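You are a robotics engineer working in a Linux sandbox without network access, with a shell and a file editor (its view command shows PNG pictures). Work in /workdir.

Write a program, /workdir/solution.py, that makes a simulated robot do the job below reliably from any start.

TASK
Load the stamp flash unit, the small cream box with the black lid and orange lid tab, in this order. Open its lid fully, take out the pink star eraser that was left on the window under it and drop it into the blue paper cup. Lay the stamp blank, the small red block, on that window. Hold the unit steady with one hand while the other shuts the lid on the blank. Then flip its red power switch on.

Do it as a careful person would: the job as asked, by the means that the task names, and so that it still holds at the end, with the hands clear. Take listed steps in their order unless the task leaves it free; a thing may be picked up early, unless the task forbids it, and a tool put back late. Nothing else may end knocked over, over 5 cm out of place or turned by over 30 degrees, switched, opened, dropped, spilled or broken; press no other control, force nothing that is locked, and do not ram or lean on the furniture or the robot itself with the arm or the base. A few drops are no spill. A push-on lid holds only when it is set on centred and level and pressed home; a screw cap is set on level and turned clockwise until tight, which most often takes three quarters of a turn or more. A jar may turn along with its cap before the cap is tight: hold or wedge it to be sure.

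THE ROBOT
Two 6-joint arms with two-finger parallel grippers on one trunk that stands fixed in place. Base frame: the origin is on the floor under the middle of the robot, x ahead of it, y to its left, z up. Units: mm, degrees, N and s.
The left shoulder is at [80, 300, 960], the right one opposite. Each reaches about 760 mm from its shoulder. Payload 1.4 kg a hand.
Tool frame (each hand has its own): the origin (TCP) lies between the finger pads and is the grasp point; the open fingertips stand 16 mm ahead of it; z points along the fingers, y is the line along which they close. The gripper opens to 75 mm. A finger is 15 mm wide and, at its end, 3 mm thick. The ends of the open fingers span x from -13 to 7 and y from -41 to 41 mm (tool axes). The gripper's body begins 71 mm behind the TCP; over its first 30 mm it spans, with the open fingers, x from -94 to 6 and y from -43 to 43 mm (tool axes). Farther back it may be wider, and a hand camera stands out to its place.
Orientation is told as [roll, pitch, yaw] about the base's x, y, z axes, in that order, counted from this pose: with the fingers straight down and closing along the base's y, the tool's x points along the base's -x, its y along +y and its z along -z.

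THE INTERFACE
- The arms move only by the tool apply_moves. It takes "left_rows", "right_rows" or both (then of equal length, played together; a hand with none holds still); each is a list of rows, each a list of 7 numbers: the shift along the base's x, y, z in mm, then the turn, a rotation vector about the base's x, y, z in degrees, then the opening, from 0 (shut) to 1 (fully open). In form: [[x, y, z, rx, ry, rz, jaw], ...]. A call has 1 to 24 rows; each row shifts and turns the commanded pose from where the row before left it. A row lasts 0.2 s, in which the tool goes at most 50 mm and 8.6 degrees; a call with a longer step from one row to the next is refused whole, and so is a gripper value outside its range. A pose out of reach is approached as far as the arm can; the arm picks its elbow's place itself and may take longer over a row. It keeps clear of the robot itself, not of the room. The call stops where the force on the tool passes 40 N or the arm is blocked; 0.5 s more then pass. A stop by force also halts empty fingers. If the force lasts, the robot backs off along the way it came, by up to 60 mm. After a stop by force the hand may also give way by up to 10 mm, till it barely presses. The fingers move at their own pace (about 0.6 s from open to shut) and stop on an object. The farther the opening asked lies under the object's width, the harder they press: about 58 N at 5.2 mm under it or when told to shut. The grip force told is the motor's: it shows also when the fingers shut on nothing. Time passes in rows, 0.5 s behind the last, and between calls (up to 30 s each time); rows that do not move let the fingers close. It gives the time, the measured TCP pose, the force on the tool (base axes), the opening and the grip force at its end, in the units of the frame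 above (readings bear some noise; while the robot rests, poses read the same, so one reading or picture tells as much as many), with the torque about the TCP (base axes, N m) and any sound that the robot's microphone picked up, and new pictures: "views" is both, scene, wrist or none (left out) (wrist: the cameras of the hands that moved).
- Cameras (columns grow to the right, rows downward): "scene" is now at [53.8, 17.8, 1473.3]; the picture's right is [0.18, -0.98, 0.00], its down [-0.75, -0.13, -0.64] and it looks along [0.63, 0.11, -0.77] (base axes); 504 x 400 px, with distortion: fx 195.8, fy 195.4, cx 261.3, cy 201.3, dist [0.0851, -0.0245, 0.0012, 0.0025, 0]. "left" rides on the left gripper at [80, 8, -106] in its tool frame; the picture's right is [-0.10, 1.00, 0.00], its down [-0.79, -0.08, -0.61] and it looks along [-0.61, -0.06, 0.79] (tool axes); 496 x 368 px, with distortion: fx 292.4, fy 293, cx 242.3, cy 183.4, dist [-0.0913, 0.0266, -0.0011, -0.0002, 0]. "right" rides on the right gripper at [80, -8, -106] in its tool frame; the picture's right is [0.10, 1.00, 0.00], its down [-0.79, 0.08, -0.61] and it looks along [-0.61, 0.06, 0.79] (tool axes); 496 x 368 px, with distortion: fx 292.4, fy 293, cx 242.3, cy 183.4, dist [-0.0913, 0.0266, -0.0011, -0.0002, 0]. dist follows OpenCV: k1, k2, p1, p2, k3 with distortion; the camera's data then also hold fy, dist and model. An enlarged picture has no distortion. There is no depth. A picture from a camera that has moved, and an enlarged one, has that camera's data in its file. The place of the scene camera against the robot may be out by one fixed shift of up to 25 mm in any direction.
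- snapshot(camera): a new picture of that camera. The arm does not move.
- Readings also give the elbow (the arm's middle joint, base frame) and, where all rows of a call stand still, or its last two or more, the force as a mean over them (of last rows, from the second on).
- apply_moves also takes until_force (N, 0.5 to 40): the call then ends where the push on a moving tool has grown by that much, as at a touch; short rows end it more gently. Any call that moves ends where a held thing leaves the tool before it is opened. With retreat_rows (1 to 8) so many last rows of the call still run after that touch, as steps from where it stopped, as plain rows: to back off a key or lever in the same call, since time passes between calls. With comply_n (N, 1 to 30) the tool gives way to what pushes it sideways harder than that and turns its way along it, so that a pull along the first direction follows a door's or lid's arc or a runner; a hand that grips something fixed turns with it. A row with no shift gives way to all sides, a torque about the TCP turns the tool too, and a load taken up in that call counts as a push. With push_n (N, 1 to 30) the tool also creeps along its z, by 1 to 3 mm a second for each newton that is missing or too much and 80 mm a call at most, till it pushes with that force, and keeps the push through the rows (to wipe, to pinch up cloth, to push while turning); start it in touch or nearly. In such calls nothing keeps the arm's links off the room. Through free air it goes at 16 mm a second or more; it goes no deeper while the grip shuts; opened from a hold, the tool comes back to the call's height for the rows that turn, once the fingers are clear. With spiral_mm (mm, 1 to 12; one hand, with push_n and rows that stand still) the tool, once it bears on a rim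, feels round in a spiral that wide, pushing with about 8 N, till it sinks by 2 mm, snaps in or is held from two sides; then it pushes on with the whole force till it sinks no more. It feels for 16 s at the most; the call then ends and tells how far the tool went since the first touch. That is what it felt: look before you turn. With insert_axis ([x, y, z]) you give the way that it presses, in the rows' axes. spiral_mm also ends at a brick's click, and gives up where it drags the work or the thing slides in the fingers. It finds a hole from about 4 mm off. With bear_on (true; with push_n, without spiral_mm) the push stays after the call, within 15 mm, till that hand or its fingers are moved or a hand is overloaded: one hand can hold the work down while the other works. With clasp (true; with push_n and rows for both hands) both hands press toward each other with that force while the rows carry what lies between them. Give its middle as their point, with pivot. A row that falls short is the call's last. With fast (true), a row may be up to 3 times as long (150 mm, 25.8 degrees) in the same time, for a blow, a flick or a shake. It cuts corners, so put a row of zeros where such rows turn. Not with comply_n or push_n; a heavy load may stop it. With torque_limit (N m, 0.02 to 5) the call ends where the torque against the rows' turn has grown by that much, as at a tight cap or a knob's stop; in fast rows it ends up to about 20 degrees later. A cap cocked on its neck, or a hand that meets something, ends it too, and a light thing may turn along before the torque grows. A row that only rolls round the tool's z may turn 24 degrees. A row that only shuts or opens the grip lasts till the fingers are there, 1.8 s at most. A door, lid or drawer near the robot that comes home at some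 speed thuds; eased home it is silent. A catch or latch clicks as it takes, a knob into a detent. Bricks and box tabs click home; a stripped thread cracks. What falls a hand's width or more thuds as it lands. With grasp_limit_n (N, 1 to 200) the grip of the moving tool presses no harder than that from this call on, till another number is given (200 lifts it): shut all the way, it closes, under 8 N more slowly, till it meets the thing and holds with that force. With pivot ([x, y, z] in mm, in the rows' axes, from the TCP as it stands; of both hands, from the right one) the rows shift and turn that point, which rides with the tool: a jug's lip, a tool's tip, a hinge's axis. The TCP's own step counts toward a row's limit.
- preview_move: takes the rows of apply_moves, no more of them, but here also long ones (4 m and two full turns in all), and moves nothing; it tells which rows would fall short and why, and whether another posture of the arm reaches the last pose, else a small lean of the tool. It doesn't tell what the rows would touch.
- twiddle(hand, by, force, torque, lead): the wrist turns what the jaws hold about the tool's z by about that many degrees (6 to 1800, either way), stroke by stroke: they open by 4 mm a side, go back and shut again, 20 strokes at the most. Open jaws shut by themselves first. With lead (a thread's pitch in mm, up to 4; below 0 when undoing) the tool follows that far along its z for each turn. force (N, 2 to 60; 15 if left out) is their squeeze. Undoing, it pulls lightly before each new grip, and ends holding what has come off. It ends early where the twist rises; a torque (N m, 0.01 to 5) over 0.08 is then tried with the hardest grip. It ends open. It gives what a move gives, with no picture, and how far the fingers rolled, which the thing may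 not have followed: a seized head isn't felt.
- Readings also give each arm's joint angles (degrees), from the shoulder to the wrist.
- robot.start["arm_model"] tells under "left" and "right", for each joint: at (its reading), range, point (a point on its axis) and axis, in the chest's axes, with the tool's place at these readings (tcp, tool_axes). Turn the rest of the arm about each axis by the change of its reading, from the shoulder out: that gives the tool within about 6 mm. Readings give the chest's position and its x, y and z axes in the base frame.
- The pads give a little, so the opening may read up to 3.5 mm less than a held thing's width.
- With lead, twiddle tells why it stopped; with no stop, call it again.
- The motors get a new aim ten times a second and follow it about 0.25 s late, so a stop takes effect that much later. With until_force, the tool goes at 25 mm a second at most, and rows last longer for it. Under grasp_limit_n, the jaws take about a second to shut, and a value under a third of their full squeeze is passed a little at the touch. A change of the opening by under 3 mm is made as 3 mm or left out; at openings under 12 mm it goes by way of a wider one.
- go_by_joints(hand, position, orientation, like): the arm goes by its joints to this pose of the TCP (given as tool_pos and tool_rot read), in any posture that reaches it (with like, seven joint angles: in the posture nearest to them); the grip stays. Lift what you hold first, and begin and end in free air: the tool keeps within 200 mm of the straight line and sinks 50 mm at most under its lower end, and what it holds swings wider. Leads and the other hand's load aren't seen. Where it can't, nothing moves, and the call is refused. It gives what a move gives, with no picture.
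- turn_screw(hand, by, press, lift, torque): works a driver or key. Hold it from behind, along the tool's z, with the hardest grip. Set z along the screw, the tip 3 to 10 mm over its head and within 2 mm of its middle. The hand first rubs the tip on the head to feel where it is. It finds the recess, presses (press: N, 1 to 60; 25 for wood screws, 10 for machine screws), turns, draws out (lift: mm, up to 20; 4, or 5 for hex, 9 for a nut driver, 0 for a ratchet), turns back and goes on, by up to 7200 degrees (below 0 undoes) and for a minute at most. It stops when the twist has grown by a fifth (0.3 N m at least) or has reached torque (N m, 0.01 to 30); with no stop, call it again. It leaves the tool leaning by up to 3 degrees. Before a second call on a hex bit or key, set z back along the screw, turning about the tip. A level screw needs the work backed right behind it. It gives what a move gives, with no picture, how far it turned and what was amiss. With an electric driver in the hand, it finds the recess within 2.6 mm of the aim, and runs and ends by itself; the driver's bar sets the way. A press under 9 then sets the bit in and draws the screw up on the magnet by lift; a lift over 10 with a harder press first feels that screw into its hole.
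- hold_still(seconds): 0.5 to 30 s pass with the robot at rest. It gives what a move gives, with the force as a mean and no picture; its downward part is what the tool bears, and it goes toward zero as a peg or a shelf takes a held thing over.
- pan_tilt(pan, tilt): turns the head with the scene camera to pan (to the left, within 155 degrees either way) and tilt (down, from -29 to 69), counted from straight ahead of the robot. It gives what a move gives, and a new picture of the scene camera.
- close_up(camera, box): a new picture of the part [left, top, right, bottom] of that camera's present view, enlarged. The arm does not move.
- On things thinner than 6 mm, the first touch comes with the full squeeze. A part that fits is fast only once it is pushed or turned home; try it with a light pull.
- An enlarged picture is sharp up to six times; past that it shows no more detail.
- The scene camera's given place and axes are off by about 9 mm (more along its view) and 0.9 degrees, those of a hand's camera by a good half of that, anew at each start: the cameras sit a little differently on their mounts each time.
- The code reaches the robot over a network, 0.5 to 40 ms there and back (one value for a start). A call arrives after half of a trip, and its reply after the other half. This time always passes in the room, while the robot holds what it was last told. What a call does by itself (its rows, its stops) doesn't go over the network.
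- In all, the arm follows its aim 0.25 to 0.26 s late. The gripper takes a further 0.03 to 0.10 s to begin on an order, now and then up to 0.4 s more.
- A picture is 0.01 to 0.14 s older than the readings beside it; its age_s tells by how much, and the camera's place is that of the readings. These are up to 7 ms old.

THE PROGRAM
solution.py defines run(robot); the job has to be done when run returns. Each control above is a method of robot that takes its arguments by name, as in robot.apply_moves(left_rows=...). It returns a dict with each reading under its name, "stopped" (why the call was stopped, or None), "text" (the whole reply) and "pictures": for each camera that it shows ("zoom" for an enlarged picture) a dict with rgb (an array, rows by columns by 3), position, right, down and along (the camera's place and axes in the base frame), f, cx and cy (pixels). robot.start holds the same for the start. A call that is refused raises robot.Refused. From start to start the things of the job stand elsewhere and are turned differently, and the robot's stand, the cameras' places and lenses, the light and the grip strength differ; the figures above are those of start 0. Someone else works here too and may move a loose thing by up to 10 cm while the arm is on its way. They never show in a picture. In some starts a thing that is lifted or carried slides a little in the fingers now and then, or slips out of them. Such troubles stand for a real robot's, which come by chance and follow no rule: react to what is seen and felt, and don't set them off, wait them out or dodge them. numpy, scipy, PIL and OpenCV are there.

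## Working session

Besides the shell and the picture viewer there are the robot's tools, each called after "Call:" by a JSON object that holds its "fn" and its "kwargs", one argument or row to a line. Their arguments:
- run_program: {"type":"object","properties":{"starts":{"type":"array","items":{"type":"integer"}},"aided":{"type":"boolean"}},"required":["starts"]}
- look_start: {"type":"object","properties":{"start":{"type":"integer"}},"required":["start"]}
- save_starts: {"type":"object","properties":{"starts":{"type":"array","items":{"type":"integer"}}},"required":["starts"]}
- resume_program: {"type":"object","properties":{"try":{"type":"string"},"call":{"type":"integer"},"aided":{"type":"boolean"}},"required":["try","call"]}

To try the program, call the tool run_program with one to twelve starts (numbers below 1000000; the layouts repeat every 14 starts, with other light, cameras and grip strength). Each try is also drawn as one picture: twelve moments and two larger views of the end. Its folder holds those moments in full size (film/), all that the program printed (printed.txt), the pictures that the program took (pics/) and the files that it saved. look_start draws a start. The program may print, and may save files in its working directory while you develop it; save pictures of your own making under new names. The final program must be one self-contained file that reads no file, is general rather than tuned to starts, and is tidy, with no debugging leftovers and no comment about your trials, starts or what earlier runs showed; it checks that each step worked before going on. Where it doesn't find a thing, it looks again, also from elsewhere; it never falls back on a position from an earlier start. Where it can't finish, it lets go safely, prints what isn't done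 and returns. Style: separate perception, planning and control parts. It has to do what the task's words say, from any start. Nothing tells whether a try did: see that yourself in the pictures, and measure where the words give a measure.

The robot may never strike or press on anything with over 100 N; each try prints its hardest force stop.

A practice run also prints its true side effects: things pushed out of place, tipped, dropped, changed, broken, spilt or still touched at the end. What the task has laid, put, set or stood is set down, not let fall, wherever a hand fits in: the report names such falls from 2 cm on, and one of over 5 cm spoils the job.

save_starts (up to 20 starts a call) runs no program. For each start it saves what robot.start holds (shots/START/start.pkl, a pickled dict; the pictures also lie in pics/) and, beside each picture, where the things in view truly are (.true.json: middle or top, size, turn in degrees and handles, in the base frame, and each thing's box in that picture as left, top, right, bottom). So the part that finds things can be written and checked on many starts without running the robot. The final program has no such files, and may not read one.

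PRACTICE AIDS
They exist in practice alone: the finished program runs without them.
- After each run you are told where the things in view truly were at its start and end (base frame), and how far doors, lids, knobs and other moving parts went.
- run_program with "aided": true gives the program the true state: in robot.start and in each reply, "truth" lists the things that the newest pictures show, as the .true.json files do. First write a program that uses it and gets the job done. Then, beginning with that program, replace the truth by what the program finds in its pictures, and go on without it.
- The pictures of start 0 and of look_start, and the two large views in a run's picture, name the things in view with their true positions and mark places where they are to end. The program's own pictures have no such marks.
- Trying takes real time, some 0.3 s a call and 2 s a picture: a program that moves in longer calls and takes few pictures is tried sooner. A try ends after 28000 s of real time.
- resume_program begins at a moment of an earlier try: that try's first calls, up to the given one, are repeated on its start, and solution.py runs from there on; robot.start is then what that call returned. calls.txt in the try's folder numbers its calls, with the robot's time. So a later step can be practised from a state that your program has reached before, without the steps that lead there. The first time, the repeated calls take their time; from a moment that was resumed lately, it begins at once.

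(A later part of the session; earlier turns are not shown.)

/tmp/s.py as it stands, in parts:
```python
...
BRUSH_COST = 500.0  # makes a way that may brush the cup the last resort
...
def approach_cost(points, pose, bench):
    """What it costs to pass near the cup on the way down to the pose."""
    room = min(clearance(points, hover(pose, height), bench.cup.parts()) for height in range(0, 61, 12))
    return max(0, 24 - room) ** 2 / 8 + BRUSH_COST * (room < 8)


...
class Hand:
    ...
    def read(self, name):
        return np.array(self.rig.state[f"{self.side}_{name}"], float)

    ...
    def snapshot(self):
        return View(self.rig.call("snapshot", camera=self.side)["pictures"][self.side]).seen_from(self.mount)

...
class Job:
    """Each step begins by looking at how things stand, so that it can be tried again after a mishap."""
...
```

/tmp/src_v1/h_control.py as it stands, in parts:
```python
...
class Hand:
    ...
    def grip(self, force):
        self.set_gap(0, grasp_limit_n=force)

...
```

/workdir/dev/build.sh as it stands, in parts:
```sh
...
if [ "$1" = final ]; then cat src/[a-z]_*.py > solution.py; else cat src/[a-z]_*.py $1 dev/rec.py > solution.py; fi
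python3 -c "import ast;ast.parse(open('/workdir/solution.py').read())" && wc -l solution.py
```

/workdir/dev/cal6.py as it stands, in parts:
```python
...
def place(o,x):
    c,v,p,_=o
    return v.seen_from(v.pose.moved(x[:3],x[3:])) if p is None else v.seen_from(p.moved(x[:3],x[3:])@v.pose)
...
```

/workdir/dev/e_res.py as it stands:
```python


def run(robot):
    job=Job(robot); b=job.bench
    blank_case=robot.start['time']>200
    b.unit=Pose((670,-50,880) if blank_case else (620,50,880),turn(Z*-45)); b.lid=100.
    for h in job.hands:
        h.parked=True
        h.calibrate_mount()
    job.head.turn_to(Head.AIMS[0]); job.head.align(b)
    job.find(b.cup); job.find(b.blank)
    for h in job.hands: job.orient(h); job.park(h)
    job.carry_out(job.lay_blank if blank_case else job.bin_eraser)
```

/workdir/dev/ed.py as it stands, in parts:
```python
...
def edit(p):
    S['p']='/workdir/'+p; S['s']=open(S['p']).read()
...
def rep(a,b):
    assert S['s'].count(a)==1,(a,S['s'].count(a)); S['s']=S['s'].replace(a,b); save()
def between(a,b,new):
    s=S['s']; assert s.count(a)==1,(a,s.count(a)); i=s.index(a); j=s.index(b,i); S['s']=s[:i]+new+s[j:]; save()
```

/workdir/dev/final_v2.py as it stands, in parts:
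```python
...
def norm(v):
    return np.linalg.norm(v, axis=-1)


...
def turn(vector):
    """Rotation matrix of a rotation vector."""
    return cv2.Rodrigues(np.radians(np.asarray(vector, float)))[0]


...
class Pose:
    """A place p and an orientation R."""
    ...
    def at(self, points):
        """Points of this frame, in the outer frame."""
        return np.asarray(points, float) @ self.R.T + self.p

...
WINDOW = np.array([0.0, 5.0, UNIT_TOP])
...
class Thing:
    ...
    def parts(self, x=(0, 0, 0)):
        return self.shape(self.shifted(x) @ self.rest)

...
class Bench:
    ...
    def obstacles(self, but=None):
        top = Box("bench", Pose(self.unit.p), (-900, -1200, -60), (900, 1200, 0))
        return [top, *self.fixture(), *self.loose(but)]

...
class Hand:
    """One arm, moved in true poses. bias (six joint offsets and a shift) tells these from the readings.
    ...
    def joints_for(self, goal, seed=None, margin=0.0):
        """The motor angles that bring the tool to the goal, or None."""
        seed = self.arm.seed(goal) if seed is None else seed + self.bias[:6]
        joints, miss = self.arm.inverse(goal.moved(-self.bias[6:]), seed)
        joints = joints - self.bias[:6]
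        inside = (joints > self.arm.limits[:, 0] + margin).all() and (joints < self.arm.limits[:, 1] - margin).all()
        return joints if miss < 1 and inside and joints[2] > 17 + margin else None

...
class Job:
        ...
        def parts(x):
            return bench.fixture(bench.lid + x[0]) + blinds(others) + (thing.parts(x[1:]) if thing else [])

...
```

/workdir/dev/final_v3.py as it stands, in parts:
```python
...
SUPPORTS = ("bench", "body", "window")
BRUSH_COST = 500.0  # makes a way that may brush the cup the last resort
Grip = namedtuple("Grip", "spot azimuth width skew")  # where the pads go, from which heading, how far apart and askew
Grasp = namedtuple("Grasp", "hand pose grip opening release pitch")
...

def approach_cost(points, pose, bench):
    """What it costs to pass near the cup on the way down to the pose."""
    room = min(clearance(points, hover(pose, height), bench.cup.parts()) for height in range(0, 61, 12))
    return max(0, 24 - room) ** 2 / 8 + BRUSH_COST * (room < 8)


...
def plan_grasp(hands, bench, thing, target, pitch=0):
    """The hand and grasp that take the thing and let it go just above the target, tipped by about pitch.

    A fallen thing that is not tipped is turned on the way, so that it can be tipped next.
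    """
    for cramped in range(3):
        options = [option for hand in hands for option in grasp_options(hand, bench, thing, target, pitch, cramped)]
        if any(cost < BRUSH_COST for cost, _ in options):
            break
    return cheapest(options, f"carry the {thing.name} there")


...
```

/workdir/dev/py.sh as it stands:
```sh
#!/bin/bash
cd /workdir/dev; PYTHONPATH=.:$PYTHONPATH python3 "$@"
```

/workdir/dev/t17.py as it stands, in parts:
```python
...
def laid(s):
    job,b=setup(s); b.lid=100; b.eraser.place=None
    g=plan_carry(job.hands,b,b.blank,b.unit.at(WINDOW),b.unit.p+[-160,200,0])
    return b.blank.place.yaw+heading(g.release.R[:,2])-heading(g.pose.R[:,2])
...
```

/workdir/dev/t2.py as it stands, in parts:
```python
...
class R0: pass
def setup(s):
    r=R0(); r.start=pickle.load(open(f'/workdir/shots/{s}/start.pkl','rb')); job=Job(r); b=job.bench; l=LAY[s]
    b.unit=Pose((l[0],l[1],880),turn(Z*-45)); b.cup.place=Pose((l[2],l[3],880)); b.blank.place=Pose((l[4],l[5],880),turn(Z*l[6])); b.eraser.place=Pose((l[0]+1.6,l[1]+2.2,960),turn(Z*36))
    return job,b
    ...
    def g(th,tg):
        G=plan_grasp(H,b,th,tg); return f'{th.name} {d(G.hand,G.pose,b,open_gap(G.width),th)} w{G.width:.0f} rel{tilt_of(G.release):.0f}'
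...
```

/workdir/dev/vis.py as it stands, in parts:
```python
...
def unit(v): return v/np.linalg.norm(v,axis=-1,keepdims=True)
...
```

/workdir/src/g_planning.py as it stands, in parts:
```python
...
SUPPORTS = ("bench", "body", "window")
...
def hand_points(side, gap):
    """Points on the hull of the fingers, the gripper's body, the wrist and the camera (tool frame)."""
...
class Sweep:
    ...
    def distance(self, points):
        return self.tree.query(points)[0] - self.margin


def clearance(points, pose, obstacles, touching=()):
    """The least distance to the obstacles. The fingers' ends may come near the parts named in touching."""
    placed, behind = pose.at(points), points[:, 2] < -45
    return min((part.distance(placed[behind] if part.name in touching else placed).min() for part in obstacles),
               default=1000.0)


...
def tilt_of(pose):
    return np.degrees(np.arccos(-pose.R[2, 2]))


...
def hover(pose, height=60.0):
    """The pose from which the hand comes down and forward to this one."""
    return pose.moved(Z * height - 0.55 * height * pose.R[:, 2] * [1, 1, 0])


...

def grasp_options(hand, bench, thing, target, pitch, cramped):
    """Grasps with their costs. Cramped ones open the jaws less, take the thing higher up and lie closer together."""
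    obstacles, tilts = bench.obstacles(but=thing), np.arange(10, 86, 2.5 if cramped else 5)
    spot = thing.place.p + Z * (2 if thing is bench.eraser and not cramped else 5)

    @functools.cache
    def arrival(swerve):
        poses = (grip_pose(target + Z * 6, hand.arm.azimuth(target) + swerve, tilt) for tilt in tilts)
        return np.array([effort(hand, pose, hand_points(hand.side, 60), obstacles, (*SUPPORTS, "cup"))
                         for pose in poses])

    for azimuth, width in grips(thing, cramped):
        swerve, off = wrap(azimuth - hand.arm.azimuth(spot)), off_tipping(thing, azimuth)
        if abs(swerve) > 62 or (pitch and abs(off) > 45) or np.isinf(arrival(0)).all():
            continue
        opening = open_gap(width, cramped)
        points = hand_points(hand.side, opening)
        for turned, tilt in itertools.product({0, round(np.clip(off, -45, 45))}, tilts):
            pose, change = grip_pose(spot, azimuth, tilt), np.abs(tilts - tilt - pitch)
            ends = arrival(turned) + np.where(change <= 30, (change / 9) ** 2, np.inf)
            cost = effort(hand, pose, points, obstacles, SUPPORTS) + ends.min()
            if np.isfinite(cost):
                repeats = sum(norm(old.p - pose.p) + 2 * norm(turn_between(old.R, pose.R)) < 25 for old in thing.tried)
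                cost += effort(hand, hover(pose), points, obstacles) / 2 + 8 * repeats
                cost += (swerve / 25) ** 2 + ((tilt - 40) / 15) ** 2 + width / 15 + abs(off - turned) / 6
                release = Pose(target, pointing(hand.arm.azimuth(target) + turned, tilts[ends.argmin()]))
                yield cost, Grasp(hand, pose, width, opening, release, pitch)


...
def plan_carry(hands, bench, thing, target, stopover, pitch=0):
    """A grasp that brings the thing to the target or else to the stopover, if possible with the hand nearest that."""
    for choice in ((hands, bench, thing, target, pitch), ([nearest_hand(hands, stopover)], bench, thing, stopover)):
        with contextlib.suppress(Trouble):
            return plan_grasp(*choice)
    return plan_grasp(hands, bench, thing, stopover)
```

```bash
cd /workdir; grep -n "19[0-9]\.[0-9] s\|20[0-5]\.[0-9] s" runs/040_start517/calls.txt; cat > solution.py <<'E'
def run(robot):
    print(robot.start["time"], robot.start.get("heard"), robot.start["left_tool_pos"])
    r = robot.snapshot(camera="left")
    print([t for t in r.get("truth", []) if "button" in t["name"] or "switch" in t["name"]])
    r = robot.close_up(camera="scene", box=[255, 150, 315, 198])
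    print([t for t in r.get("truth", []) if "button" in t["name"] or "switch" in t["name"]])
    robot.snapshot(camera="scene")
E
```

```text
132:132 190.3 s apply_moves
133:133 191.7 s apply_moves
134:134 191.7 s snapshot
135:135 194.7 s apply_moves
136:136 196.1 s apply_moves
137:137 197.4 s apply_moves
138:138 198.8 s apply_moves
139:139 200.5 s apply_moves
140:140 202.1 s apply_moves
141:141 202.8 s apply_moves
142:142 205.0 s apply_moves
```

Call:
{"fn": "resume_program", "kwargs": {
  "try": "040_start517",
  "call": 136,
  "aided": true
}}

```text
start 517: the program ran to its end; ended at 196 s after 3 calls; force stops 0; side effects: flash go is still touched; picture: runs/041_start517/film.png
truly, at the start (base frame, mm): flash unit lid middle [633.0, 63.0, 991.0], turned to -0.0 degrees (shut 0.0, open 100.0); treat cup middle [510.0, -179.0, 915.0], turned 40.0 degrees; stamp blank middle [492.0, 313.0, 891.0], turned 101.0 degrees; stamp flash unit middle [620.0, 50.0, 931.0], turned -45.0 degrees; stamp flash unit power switch middle [497.0, 26.0, 916.0], turned to -0.0 degrees (shut 0.0, open 48.0); bunting flag middle [475.0, -320.0, 880.0], its own corners [[410.0, -265.0, 880.0], [410.0, -375.0, 880.0], [540.0, -375.0, 880.0], [540.0, -265.0, 880.0]], 100% lying open; sign pouch middle [474.0, 494.0, 882.0], turned -93.0 degrees; sign pouch middle [470.0, 500.0, 881.0], turned -91.0 degrees; bar tack machine sew button middle [582.0, -390.0, 934.0], slid to -0.0 (shut 0.0, open 3.0); heat bench ribbon spool drawer middle [581.0, -248.0, 759.0], slid to 0.0 (shut 0.0, open 315.0); mini notebook drawer middle [581.0, 418.0, 759.0], slid to 0.0 (shut 0.0, open 315.0); bar tack machine power switch middle [587.0, -470.0, 984.0], turned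 to -0.0 degrees (shut 0.0, open 48.0); laminator power switch middle [580.0, 525.0, 934.0], turned to -0.0 degrees (shut 0.0, open 48.0); presser foot middle [660.0, -226.0, 995.0], slid to 30.0 (shut 0.0, open 30.0); stamp flash unit flash button middle [624.0, -45.0, 964.0], slid to -0.0 (shut 0.0, open 3.0); thread reel middle [650.0, -390.0, 1154.0], turned -90.0 degrees
truly, at the end (base frame, mm): flash unit lid middle [689.0, 119.0, 1055.0], turned to 100.0 degrees (shut 0.0, open 100.0); star eraser middle [618.0, -10.0, 967.0], turned -92.0 degrees; treat cup middle [510.0, -179.0, 915.0], turned 40.0 degrees; flash window top [622.0, 52.0, 960.0], turned -45.0 degrees; stamp flash unit middle [620.0, 50.0, 931.0], turned -45.0 degrees; stamp flash unit power switch middle [497.0, 26.0, 916.0], turned to -0.0 degrees (shut 0.0, open 48.0); stamp flash unit flash button middle [624.0, -45.0, 963.0], slid to 1.2 (shut 0.0, open 3.0); presser foot middle [660.0, -226.0, 995.0], slid to 30.0 (shut 0.0, open 30.0); tacker needle bar middle [650.0, -255.0, 1026.0], slid to -0.0 (shut 0.0, open 40.0); bunting flag middle [475.0, -320.0, 880.0], its own corners [[410.0, -265.0, 880.0], [410.0, -375.0, 880.0], [540.0, -375.0, 880.0], [540.0, -265.0, 880.0]], 100% lying open; bar tack machine power switch middle [587.0, -470.0, 984.0], turned to -0.0 degrees (shut 0.0, open 48.0); stamp flash unit cord middle [886.0, 57.0, 927.0]; bar tack machine sew button middle [582.0, -390.0, 934.0], slid to -0.0 (shut 0.0, open 3.0); thread reel middle [650.0, -390.0, 1154.0], turned -90.0 degrees; tacker handwheel middle [650.0, -523.0, 1085.0], turned to 0.0 degrees (shut 0.0, open 360.0); heat bench ribbon spool drawer middle [581.0, -248.0, 759.0], slid to 0.0 (shut 0.0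, open 315.0)
truly, parts that move: flash unit lid turns from 0 (shut) to 100 (open) degrees: -0 at the start, -0 to 100 on the way, 100 at the end; stamp flash unit power switch turns from 0 (shut) to 48 (open) degrees: -0 at the start, -0 to -0 on the way, -0 at the end; bar tack machine sew button slides from 0 (shut) to 3 (open) mm: -0 at the start, -0 to -0 on the way, -0 at the end; heat bench ribbon spool drawer slides from 0 (shut) to 315 (open) mm: 0 at the start, 0 to 0 on the way, 0 at the end; mini notebook drawer slides from 0 (shut) to 315 (open) mm: 0 at the start, 0 to 0 on the way, 0 at the end; bar tack machine power switch turns from 0 (shut) to 48 (open) degrees: -0 at the start, -0 to -0 on the way, -0 at the end; laminator power switch turns from 0 (shut) to 48 (open) degrees: -0 at the start, -0 to -0 on the way, -0 at the end; presser foot slides from 0 (shut) to 30 (open) mm: 30 at the start, 30 to 30 on the way, 30 at the end
196.1 click [625.8, -12.7, 983.3]
[{'name': 'stamp flash unit power switch', 'centre': [497.0, 26.0, 916.0], 'handles': [[493.0, 22.0, 913.0]], 'moves': 'turns', 'axis': [-0.71, 0.71, 0.0], 'pivot': [507.0, 36.0, 922.0], 'now': -0.0, 'shut_open': [0.0, 48.0]}, {'name': 'stamp flash unit flash button', 'centre': [624.0, -45.0, 963.0], 'handles': [[624.0, -45.0, 967.0]], 'moves': 'slides', 'axis': [0.0, 0.0, -1.0], 'now': 1.2, 'shut_open': [0.0, 3.0]}, {'name': 'bar tack machine power switch', 'centre': [587.0, -470.0, 984.0], 'handles': [[580.0, -470.0, 981.0]], 'moves': 'turns', 'axis': [0.0, 1.0, 0.0], 'pivot': [600.0, -470.0, 990.0], 'now': -0.0, 'shut_open': [0.0, 48.0]}, {'name': 'bar tack machine sew button', 'centre': [582.0, -390.0, 934.0], 'handles': [[582.0, -390.0, 938.0]], 'moves': 'slides', 'axis': [0.0, 0.0,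 -1.0], 'now': -0.0, 'shut_open': [0.0, 3.0]}]
[{'name': 'stamp flash unit power switch', 'centre': [497.0, 26.0, 916.0], 'handles': [[493.0, 22.0, 913.0]], 'moves': 'turns', 'axis': [-0.71, 0.71, 0.0], 'pivot': [507.0, 36.0, 922.0], 'now': -0.0, 'shut_open': [0.0, 48.0]}, {'name': 'stamp flash unit flash button', 'centre': [624.0, -45.0, 963.0], 'handles': [[624.0, -45.0, 967.0]], 'moves': 'slides', 'axis': [0.0, 0.0, -1.0], 'now': 1.2, 'shut_open': [0.0, 3.0]}, {'name': 'bar tack machine power switch', 'centre': [587.0, -470.0, 984.0], 'handles': [[580.0, -470.0, 981.0]], 'moves': 'turns', 'axis': [0.0, 1.0, 0.0], 'pivot': [600.0, -470.0, 990.0], 'now': -0.0, 'shut_open': [0.0, 48.0]}, {'name': 'bar tack machine sew button', 'centre': [582.0, -390.0, 934.0], 'handles': [[582.0, -390.0, 938.0]], 'moves': 'slides', 'axis': [0.0, 0.0, -1.0], 'now': -0.0, 'shut_open': [0.0, 3.0]}]
```

```bash
cd /workdir; python3 - <<'E'
import glob,re
n=0
for f in sorted(glob.glob('/workdir/runs/0[2-4]*/notes.txt')):
    step=None; out=[]; n+=1
    for l in open(f):
        m=re.search(r'== (\w+) (\d)',l)
        if m: step=m[1]
        if 'click' in l and step!='switch_on': out.append((l.split()[0],step))
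    if out: print(f.split('/')[-2],out)
print(n,'logged tries')
E
grep -n "class Cone" -A22 src/b_shapes.py; for s in 511 513 517; do echo $s; awk '{print $1,$2,$4}' runs/034_start$s/calls.txt | grep -n "snapshot" | tr '\n' ';' | sed 's/[0-9]*://g; s/ snapshot//g'; echo; done; ls runs/041_start517 runs/041_start517/pics; ls runs/034_start511/pics/*.txt 2>/dev/null
```

```text
040_start517 [('[49]', 'take'), ('[52]', 'take')]
55 logged tries
48:class Cone(Box):
49-    """An upright cylinder or cut-off cone."""
50-
51-    def __init__(self, name, frame, foot, height, radii, shade=None):
52-        half = np.array([max(radii), max(radii), 0])
53-        super().__init__(name, frame, foot - half, foot + half + Z * height, 0.0, shade)
54-        self.radii = radii
55-
56-    def outline(self, eye, step):
57-        angles = np.linspace(0, 2 * np.pi, max(16, int(9 * self.half[0] / step)), endpoint=False)
58-        out = np.c_[np.cos(angles), np.sin(angles), 0 * angles]
59-        foot, top = out * self.radii[0] - Z * self.half[2], out * self.radii[1] + Z * self.half[2]
60-        wall = direction(np.cross(np.cross(Z, out), top - foot))
61-        facing, found = ((eye - foot) * wall).sum(1) > 0, []
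62-        for ring, cap_faces in ((foot, eye[2] < -self.half[2]), (top, eye[2] > self.half[2])):
63-            on = facing != cap_faces
64-            tangents = np.cross(Z, out[on])
65-            normals = direction(np.cross(tangents, ring[on] - eye))
66-            found.append((ring[on], normals * np.sign((normals * ring[on]).sum(1))[:, None], tangents))
67-        if self.half[2] > 10:
68-            for k in np.flatnonzero(facing != np.roll(facing, 1)):
69-                found.append(along_edge((foot[k] + foot[k - 1]) / 2, (top[k] + top[k - 1]) / 2, wall[k], step))
70-        return found
511
4 5.5;8 11.0;10 12.3;12 13.0;14 13.1;17 19.8;21 28.9;26 38.9;28 44.7;57 92.4;59 92.6;62 98.4;65 102.8;67 105.6;75 119.5;77 122.7;82 130.7;87 137.2;92 144.5;95 151.3;98 155.7;100 158.6;110 176.2;119 194.3;123 201.7;125 205.2;131 215.9;133 219.9;138 230.3;170 304.2;175 315.0;177 320.5;207 369.9;210 376.2;213 381.5;216 385.5;224 398.5;234 417.1;238 424.5;240 428.0;246 438.5;248 442.4;253 452.8;285 524.8;289 533.8;294 539.2;297 544.0;299 550.0;301 552.3;
513
4 5.2;8 10.5;10 11.7;12 12.3;14 12.5;17 18.1;21 26.5;26 35.8;28 41.9;57 88.9;59 89.0;62 95.2;66 101.2;70 106.8;80 123.8;82 127.2;87 134.9;92 141.4;97 148.9;100 155.0;103 159.5;105 162.2;114 177.8;124 195.9;128 202.5;130 206.3;137 218.1;139 222.1;144 232.1;177 303.9;182 313.0;184 319.0;222 381.1;225 387.3;228 392.2;230 394.9;239 408.4;248 426.3;252 432.8;254 436.9;262 450.0;264 453.9;268 462.5;301 534.8;305 543.5;310 549.2;313 554.1;315 559.9;317 562.2;
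517
4 5.3;8 10.7;10 11.9;12 12.7;14 12.8;17 18.4;21 26.9;26 36.5;28 42.7;59 93.6;61 93.8;64 99.9;67 105.1;69 108.0;82 130.8;84 132.5;86 132.7;89 138.6;92 143.2;94 146.2;104 163.9;106 166.8;111 174.9;116 181.7;121 189.5;124 195.6;127 200.4;129 203.1;137 218.0;147 236.2;151 242.8;153 246.9;159 257.7;161 261.6;166 271.6;198 347.4;202 356.2;207 362.2;210 367.2;212 372.8;215 376.6;
runs/041_start517:
calls.txt
film
film.png
pics
printed.txt
solution.py

runs/041_start517/pics:
167_left.json
167_left.png
168_zoom.json
168_zoom.png
169_scene.json
169_scene.png
```

```bash
cd /workdir; cp dev/final_v2.py solution.py; cat > /tmp/e.py <<'E'
from ed import *
edit('src/g_planning.py')
rep('''BRUSH_COST = 500.0  # makes a way that may brush the cup the last resort
''','''TOUCHY = ("cup", "button", "lever")  # what a hand must not brush
LAST_RESORT = 500.0  # the cost of a way that comes near enough to risk it
''')
between('def approach_cost(','def grasp_options','''def brush_cost(hand, bench, pose, opening, width):
    """What it costs to pass near the cup or a control, on the way down to the pose and while the jaws shut."""
    touchy = [part for part in bench.obstacles() if part.name in TOUCHY]
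    coming = min(clearance(hand_points(hand.side, opening), hover(pose, height), touchy) for height in range(0, 61, 12))
    shutting = min(clearance(hand_points(hand.side, gap), pose, touchy) for gap in (width, (width + opening) / 2))
    return np.interp(min(coming, shutting + 4), (-20, 7.9, 8, 14, 24), (5 * LAST_RESORT, LAST_RESORT, 40, 10, 0))


''')
rep("approach_cost(points, pose, bench)","brush_cost(hand, bench, pose, opening, width)")
rep("cost < BRUSH_COST","cost < LAST_RESORT")
E
dev/py.sh /tmp/e.py; awk 'length>120' src/*.py; cat > dev/t20.py <<'E'
from t17 import *
def make2(k):
    rng=np.random.default_rng(k); s=int(rng.integers(14)); job,b=setup(s); b.lid=100
    for h in job.hands: h.bias=rng.normal(size=9)*Hand.BIAS_SPREAD*.6
    if k%2: t=b.eraser; yaw=rng.uniform(0,72); tg,st=b.cup.place.at(Z*90),b.unit.at((-15,-55,80))
    else: t=b.blank; b.eraser.place=None; yaw=laid(s)+rng.normal()*5; tg,st=b.unit.at(WINDOW),b.unit.p+[-160,200,0]
    while True:
        a,r=np.radians(rng.uniform(-65,-25)),rng.uniform(45,72); u,v=r*np.cos(a),5+r*np.sin(a); p=b.unit.at((u,v,80))
        t.place=Pose(p,turn(Z*yaw))
        if t.parts()[0].distance(b.unit.at([(70,-64,88)]))[0]>11: break
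    return job,b,t,tg,st,s,u,v
def case2(k):
    job,b,t,tg,st,s,u,v=make2(k); t0=time.time(); head=(k,s,t.name,round(u),round(v))
    try: g=plan_carry(job.hands,b,t,tg,st)
    except Trouble as e: return (*head,None)
    P=hand_points(g.hand.side,g.opening); ob=b.obstacles(but=t); bt=[o for o in ob if o.name=='button']
    c=lambda parts,**k:round(min(clearance(P,hover(g.pose,h),parts,**k) for h in range(0,61,6)))
    return (*head,g.hand.side[0],dict(t=round(tilt_of(g.pose)),j3=round(g.hand.joints_for(g.pose)[2]),cup=c(b.cup.parts()),but=c(bt),shut=round(clearance(hand_points(g.hand.side,g.grip.width),g.pose,bt)),rest=c([o for o in ob if o.name not in TOUCHY],touching=SUPPORTS),skew=g.grip.skew,off=round(norm((g.grip.spot-t.place.p)[:2])),w=round(g.grip.width),T=round(time.time()-t0)),'relay' if np.allclose(g.release.p,st) else '')
if __name__=='__main__':
    R=Pool(2).map(case2,range(int(sys.argv[1])),1); ok=[r for r in R if r[5]]
    print(len(R),'no plan',[r[:5] for r in R if not r[5]],'relay',sum(bool(r[7]) for r in ok),'T',np.percentile([r[6]['T'] for r in ok],[50,90,100]))
    for key in ('cup','but','shut','rest','j3'): print(key,np.percentile([r[6][key] for r in ok],[0,5,10,25,50]))
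    print('skew',sum(r[6]['skew']!=0 for r in ok),'off',sum(r[6]['off']>0 for r in ok))
    for r in ok:
        if min(r[6]['cup'],r[6]['but'],r[6]['shut']+4)<8: print(*r)
E
time dev/py.sh t20.py 160
```

```text
160 no plan [(126, 4, 'blank', 62, -26), (154, 4, 'blank', 44, -18)] relay 0 T [ 1.  6. 17.]
cup [-1.  14.9 18.7 38.  58.5]
but [ 2.  8.  9. 12. 15.]
shut [ 3.  8. 10. 12. 16.]
rest [ 1.  4.  7. 14. 28.]
j3 [24.  31.9 36.  44.  49. ]
skew 25 off 28
21 4 eraser 42 -41 r {'t': 70, 'j3': 33, 'cup': 38, 'but': 7, 'shut': 7, 'rest': 30, 'skew': 0, 'off': 0, 'w': 34, 'T': 14} 
105 3 eraser 50 -31 r {'t': 80, 'j3': 30, 'cup': 23, 'but': 2, 'shut': 3, 'rest': 12, 'skew': 0, 'off': 0, 'w': 34, 'T': 15} 
110 8 blank 58 -31 l {'t': 82, 'j3': 28, 'cup': 80, 'but': 3, 'shut': 8, 'rest': 10, 'skew': 24, 'off': 15, 'w': 31, 'T': 5} 
116 3 blank 52 -30 r {'t': 82, 'j3': 34, 'cup': -1, 'but': 10, 'shut': 6, 'rest': 10, 'skew': -12, 'off': 15, 'w': 31, 'T': 4} 
real	3m13.512s
user	6m18.542s
sys	0m0.288s
```

```bash
cd /workdir; sed -i 's/(670,-50,880) if blank_case else/(670,-50,880) if 360<robot.start["time"]<375 else/' dev/e_res.py; cat > dev/res.sh <<'X'
cd /workdir; cat src/[a-z]_*.py > /tmp/s.py; python3 - <<'E'
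s=open('/tmp/s.py').read()+open('/workdir/dev/e_res.py').read()
s=s.replace("    job=Job(robot); b=job.bench\n","    pics={c:robot.snapshot(camera=c)['pictures'][c] for c in ('left','right')}; robot.start['pictures']=pics\n    job=Job(robot); b=job.bench\n")
open('/workdir/solution.py','w').write(s+open('/workdir/dev/rec.py').read())
E
X
bash dev/res.sh; sed -n 219,223p runs/034_start513/calls.txt
```

```text
219 379.8 s apply_moves
220 380.7 s apply_moves
221 380.7 s close_up
222 381.1 s snapshot
223 381.2 s close_up
```

Call:
{"fn": "resume_program", "kwargs": {
  "try": "034_start517",
  "call": 87
}}

```text
start 517: the program ran to its end; ended at 280 s after 102 calls; force stops 0; side effects: none; picture: runs/042_start517/film.png
truly, at the start (base frame, mm): flash unit lid middle [633.0, 63.0, 991.0], turned to -0.0 degrees (shut 0.0, open 100.0); treat cup middle [510.0, -179.0, 915.0], turned 40.0 degrees; stamp blank middle [492.0, 313.0, 891.0], turned 101.0 degrees; stamp flash unit middle [620.0, 50.0, 931.0], turned -45.0 degrees; stamp flash unit power switch middle [497.0, 26.0, 916.0], turned to -0.0 degrees (shut 0.0, open 48.0); bunting flag middle [475.0, -320.0, 880.0], its own corners [[410.0, -265.0, 880.0], [410.0, -375.0, 880.0], [540.0, -375.0, 880.0], [540.0, -265.0, 880.0]], 100% lying open; sign pouch middle [474.0, 494.0, 882.0], turned -93.0 degrees; sign pouch middle [470.0, 500.0, 881.0], turned -91.0 degrees; bar tack machine sew button middle [582.0, -390.0, 934.0], slid to -0.0 (shut 0.0, open 3.0); heat bench ribbon spool drawer middle [581.0, -248.0, 759.0], slid to 0.0 (shut 0.0, open 315.0); mini notebook drawer middle [581.0, 418.0, 759.0], slid to 0.0 (shut 0.0, open 315.0); bar tack machine power switch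 middle [587.0, -470.0, 984.0], turned to -0.0 degrees (shut 0.0, open 48.0); laminator power switch middle [580.0, 525.0, 934.0], turned to -0.0 degrees (shut 0.0, open 48.0); presser foot middle [660.0, -226.0, 995.0], slid to 30.0 (shut 0.0, open 30.0); stamp flash unit flash button middle [624.0, -45.0, 964.0], slid to -0.0 (shut 0.0, open 3.0); thread reel middle [650.0, -390.0, 1154.0], turned -90.0 degrees
truly, at the end (base frame, mm): flash unit lid middle [689.0, 119.0, 1055.0], turned to 100.0 degrees (shut 0.0, open 100.0); star eraser middle [508.0, -181.0, 891.0], turned -80.0 degrees; treat cup middle [510.0, -179.0, 915.0], turned 40.0 degrees; stamp blank middle [492.0, 313.0, 891.0], turned 101.0 degrees; flash window top [622.0, 52.0, 960.0], turned -45.0 degrees; stamp flash unit middle [620.0, 50.0, 931.0], turned -45.0 degrees; stamp flash unit power switch middle [497.0, 26.0, 916.0], turned to -0.0 degrees (shut 0.0, open 48.0); bunting flag middle [475.0, -320.0, 880.0], its own corners [[410.0, -265.0, 880.0], [410.0, -375.0, 880.0], [540.0, -375.0, 880.0], [540.0, -265.0, 880.0]], 100% lying open; bar tack machine power switch middle [587.0, -470.0, 984.0], turned to -0.0 degrees (shut 0.0, open 48.0); sign pouch middle [474.0, 494.0, 882.0], turned -93.0 degrees; sign pouch middle [470.0, 500.0, 881.0], turned -91.0 degrees; bar tack machine sew button middle [582.0, -390.0, 934.0], slid to -0.0 (shut 0.0, open 3.0); thread reel middle [650.0, -390.0, 1154.0], turned -90.0 degrees; laminator power switch middle [580.0, 525.0, 934.0], turned to -0.0 degrees (shut 0.0, open 48.0); tacker handwheel middle [650.0, -523.0, 1085.0], turned to 0.0 degrees (shut 0.0, open 360.0); tacker needle bar middle [650.0, -255.0, 1026.0], slid to -0.0 (shut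 0.0, open 40.0)
truly, parts that move: flash unit lid turns from 0 (shut) to 100 (open) degrees: -0 at the start, -0 to 100 on the way, 100 at the end; stamp flash unit power switch turns from 0 (shut) to 48 (open) degrees: -0 at the start, -0 to -0 on the way, -0 at the end; bar tack machine sew button slides from 0 (shut) to 3 (open) mm: -0 at the start, -0 to -0 on the way, -0 at the end; heat bench ribbon spool drawer slides from 0 (shut) to 315 (open) mm: 0 at the start, 0 to 0 on the way, 0 at the end; mini notebook drawer slides from 0 (shut) to 315 (open) mm: 0 at the start, 0 to 0 on the way, 0 at the end; bar tack machine power switch turns from 0 (shut) to 48 (open) degrees: -0 at the start, -0 to -0 on the way, -0 at the end; laminator power switch turns from 0 (shut) to 48 (open) degrees: -0 at the start, -0 to -0 on the way, -0 at the end; presser foot slides from 0 (shut) to 30 (open) mm: 30 at the start, 30 to 30 on the way, 30 at the end
bin_eraser: the right hand did not get to its place
bin_eraser: the right hand did not get to its place
bin_eraser: the right hand cannot reach [ 611.  -22. 1005.]
```

Call:
{"fn": "resume_program", "kwargs": {
  "try": "034_start513",
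  "call": 221
}}

```text
start 513: the program ran to its end; ended at 450 s after 49 calls; force stops 0; side effects: none; picture: runs/043_start513/film.png
truly, at the start (base frame, mm): flash unit lid middle [633.0, 63.0, 991.0], turned to -0.0 degrees (shut 0.0, open 100.0); treat cup middle [502.0, -200.0, 915.0], turned 37.0 degrees; stamp blank middle [435.0, 272.0, 891.0], turned 107.0 degrees; stamp flash unit middle [620.0, 50.0, 931.0], turned -45.0 degrees; stamp flash unit power switch middle [497.0, 26.0, 916.0], turned to -0.0 degrees (shut 0.0, open 48.0); bunting flag middle [475.0, -320.0, 880.0], its own corners [[410.0, -265.0, 880.0], [410.0, -375.0, 880.0], [540.0, -375.0, 880.0], [540.0, -265.0, 880.0]], 100% lying open; sign pouch middle [474.0, 494.0, 882.0], turned -93.0 degrees; sign pouch middle [470.0, 500.0, 881.0], turned -91.0 degrees; heat bench ribbon spool drawer middle [581.0, -248.0, 759.0], slid to 0.0 (shut 0.0, open 315.0); mini notebook drawer middle [581.0, 418.0, 759.0], slid to 0.0 (shut 0.0, open 315.0); bar tack machine power switch middle [587.0, -470.0, 984.0], turned to -0.0 degrees (shut 0.0, open 48.0); laminator power switch middle [580.0, 525.0, 934.0], turned to -0.0 degrees (shut 0.0, open 48.0); presser foot middle [660.0, -226.0, 995.0], slid to 30.0 (shut 0.0, open 30.0); stamp flash unit flash button middle [624.0, -45.0, 964.0], slid to -0.0 (shut 0.0, open 3.0); thread reel middle [650.0, -390.0, 1154.0], turned -90.0 degrees
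truly, at the end (base frame, mm): flash unit lid middle [689.0, 119.0, 1055.0], turned to 100.0 degrees (shut 0.0, open 100.0); treat cup middle [502.0, -200.0, 915.0], turned 36.0 degrees; stamp blank middle [625.0, 54.0, 971.0], turned 34.0 degrees; flash window top [622.0, 52.0, 960.0], turned -45.0 degrees; stamp flash unit middle [620.0, 50.0, 931.0], turned -45.0 degrees; stamp flash unit power switch middle [498.0, 26.0, 916.0], turned to -0.0 degrees (shut 0.0, open 48.0); sign pouch middle [474.0, 494.0, 882.0], turned -93.0 degrees; sign pouch middle [470.0, 500.0, 881.0], turned -91.0 degrees; bunting flag middle [475.0, -320.0, 880.0], its own corners [[410.0, -265.0, 880.0], [410.0, -375.0, 880.0], [540.0, -375.0, 880.0], [540.0, -265.0, 880.0]], 100% lying open; bar tack machine power switch middle [587.0, -470.0, 984.0], turned to -0.0 degrees (shut 0.0, open 48.0); bar tack machine sew button middle [582.0, -390.0, 934.0], slid to -0.0 (shut 0.0, open 3.0); laminator power switch middle [580.0, 525.0, 934.0], turned to -0.0 degrees (shut 0.0, open 48.0); thread reel middle [650.0, -390.0, 1154.0], turned -90.0 degrees; tacker handwheel middle [650.0, -523.0, 1085.0], turned to 0.0 degrees (shut 0.0, open 360.0); tacker needle bar middle [650.0, -255.0, 1026.0], slid to -0.0 (shut 0.0, open 40.0); presser foot middle [660.0, -226.0, 995.0], slid to 30.0 (shut 0.0, open 30.0)
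truly, parts that move: flash unit lid turns from 0 (shut) to 100 (open) degrees: -0 at the start, -0 to 100 on the way, 100 at the end; stamp flash unit power switch turns from 0 (shut) to 48 (open) degrees: -0 at the start, -0 to -0 on the way, -0 at the end; heat bench ribbon spool drawer slides from 0 (shut) to 315 (open) mm: 0 at the start, 0 to 0 on the way, 0 at the end; mini notebook drawer slides from 0 (shut) to 315 (open) mm: 0 at the start, 0 to 0 on the way, 0 at the end; bar tack machine power switch turns from 0 (shut) to 48 (open) degrees: -0 at the start, -0 to -0 on the way, -0 at the end; laminator power switch turns from 0 (shut) to 48 (open) degrees: -0 at the start, -0 to -0 on the way, -0 at the end; presser foot slides from 0 (shut) to 30 (open) mm: 30 at the start, 30 to 30 on the way, 30 at the end; stamp flash unit flash button slides from 0 (shut) to 3 (open) mm: -0 at the start, -0 to -0 on the way, -0 at the end
```

Call:
{"fn": "resume_program", "kwargs": {
  "try": "034_start511",
  "call": 206
}}

```text
start 511: the program ran to its end; ended at 450 s after 49 calls; force stops 0; side effects: none; picture: runs/044_start511/film.png
truly, at the start (base frame, mm): flash unit lid middle [683.0, -37.0, 991.0], turned to -0.0 degrees (shut 0.0, open 100.0); treat cup middle [564.0, -260.0, 915.0], turned 105.0 degrees; stamp blank middle [598.0, 137.0, 891.0], turned -36.0 degrees; stamp flash unit middle [670.0, -50.0, 931.0], turned -45.0 degrees; stamp flash unit power switch middle [547.0, -74.0, 916.0], turned to -0.0 degrees (shut 0.0, open 48.0); sign pouch middle [524.0, 394.0, 882.0], turned -93.0 degrees; sign pouch middle [520.0, 400.0, 881.0], turned -91.0 degrees; bunting flag middle [525.0, -420.0, 880.0], its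 own corners [[460.0, -365.0, 880.0], [460.0, -475.0, 880.0], [590.0, -475.0, 880.0], [590.0, -365.0, 880.0]], 100% lying open; mini notebook drawer middle [631.0, 318.0, 759.0], slid to 0.0 (shut 0.0, open 315.0); heat bench ribbon spool drawer middle [631.0, -348.0, 759.0], slid to 0.0 (shut 0.0, open 315.0); stamp flash unit flash button middle [674.0, -145.0, 964.0], slid to -0.0 (shut 0.0, open 3.0); presser foot middle [710.0, -326.0, 995.0], slid to 30.0 (shut 0.0, open 30.0); bar tack machine power switch middle [637.0, -570.0, 984.0], turned to -0.0 degrees (shut 0.0, open 48.0); laminator middle [760.0, 390.0, 960.0], turned -90.0 degrees; thread reel middle [700.0, -490.0, 1154.0], turned -90.0 degrees
truly, at the end (base frame, mm): flash unit lid middle [739.0, 19.0, 1055.0], turned to 100.0 degrees (shut 0.0, open 100.0); treat cup middle [564.0, -260.0, 915.0], turned 105.0 degrees; stamp blank middle [671.0, -51.0, 971.0], turned 24.0 degrees; flash window top [672.0, -48.0, 960.0], turned -45.0 degrees; stamp flash unit middle [670.0, -50.0, 931.0], turned -45.0 degrees; stamp flash unit power switch middle [548.0, -74.0, 916.0], turned to -0.0 degrees (shut 0.0, open 48.0); sign pouch middle [520.0, 400.0, 881.0], turned -91.0 degrees; sign pouch middle [524.0, 394.0, 882.0], turned -93.0 degrees; bunting flag middle [525.0, -420.0, 880.0], its own corners [[460.0, -365.0, 880.0], [460.0, -475.0, 880.0], [590.0, -475.0, 880.0], [590.0, -365.0, 880.0]], 100% lying open; laminator power switch middle [630.0, 425.0, 934.0], turned to -0.0 degrees (shut 0.0, open 48.0); bar tack machine sew button middle [632.0, -490.0, 934.0], slid to -0.0 (shut 0.0, open 3.0); bar tack machine power switch middle [637.0, -570.0, 984.0], turned to -0.0 degrees (shut 0.0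, open 48.0); tacker needle bar middle [700.0, -355.0, 1026.0], slid to -0.0 (shut 0.0, open 40.0); thread reel middle [700.0, -490.0, 1154.0], turned -90.0 degrees; presser foot middle [710.0, -326.0, 995.0], slid to 30.0 (shut 0.0, open 30.0); tacker handwheel middle [700.0, -623.0, 1085.0], turned to 0.0 degrees (shut 0.0, open 360.0)
truly, parts that move: flash unit lid turns from 0 (shut) to 100 (open) degrees: -0 at the start, -0 to 100 on the way, 100 at the end; stamp flash unit power switch turns from 0 (shut) to 48 (open) degrees: -0 at the start, -0 to -0 on the way, -0 at the end; mini notebook drawer slides from 0 (shut) to 315 (open) mm: 0 at the start, 0 to 0 on the way, 0 at the end; heat bench ribbon spool drawer slides from 0 (shut) to 315 (open) mm: 0 at the start, 0 to 0 on the way, 0 at the end; stamp flash unit flash button slides from 0 (shut) to 3 (open) mm: -0 at the start, -0 to -0 on the way, -0 at the end; presser foot slides from 0 (shut) to 30 (open) mm: 30 at the start, 30 to 30 on the way, 30 at the end; bar tack machine power switch turns from 0 (shut) to 48 (open) degrees: -0 at the start, -0 to -0 on the way, -0 at the end; laminator power switch turns from 0 (shut) to 48 (open) degrees: -0 at the start, -0 to -0 on the way, -0 at the end
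```

```bash
cd /workdir && ls && ls src dev && grep -c heard runs/04[234]*/notes.txt; grep heard runs/04[234]*/notes.txt; wc -l src/*
```

```text
dev
pics
runs
shots
solution.py
src
start0
dev:
an1.py
an2.py
an3.py
an4.py
base.py
build.sh
cal1.py
cal2.py
cal3.py
cal4.py
cal5.py
cal6.py
cal7.py
e1.py
e2.py
e3.py
e4.py
e5.py
e_final.py
e_grip.py
e_look.py
e_rare.py
e_res.py
e_slip.py
e_tip.py
e_under.py
ed.py
final_v1.py
final_v2.py
final_v3.py
harvest.py
kin.py
lib.py
lid.sh
mont.py
n.sh
py.sh
rec.py
res.sh
s.sh
sg.py
sights
src_v2
t1.py
t10.py
t11.py
t12.py
t13.py
t14.py
t15.py
t16.py
t17.py
t18.py
t19.py
t2.py
t20.py
t5.py
t6.py
t7.py
t8.py
t9.py
vis.py

src:
a_geometry.py
b_shapes.py
c_fitting.py
d_finding.py
f_arm.py
g_planning.py
h_control.py
i_job.py
runs/042_start517/notes.txt:0
runs/043_start513/notes.txt:0
runs/044_start511/notes.txt:0
   91 src/a_geometry.py
  196 src/b_shapes.py
  179 src/c_fitting.py
  220 src/d_finding.py
   71 src/f_arm.py
  318 src/g_planning.py
  275 src/h_control.py
  407 src/i_job.py
 1757 total
```

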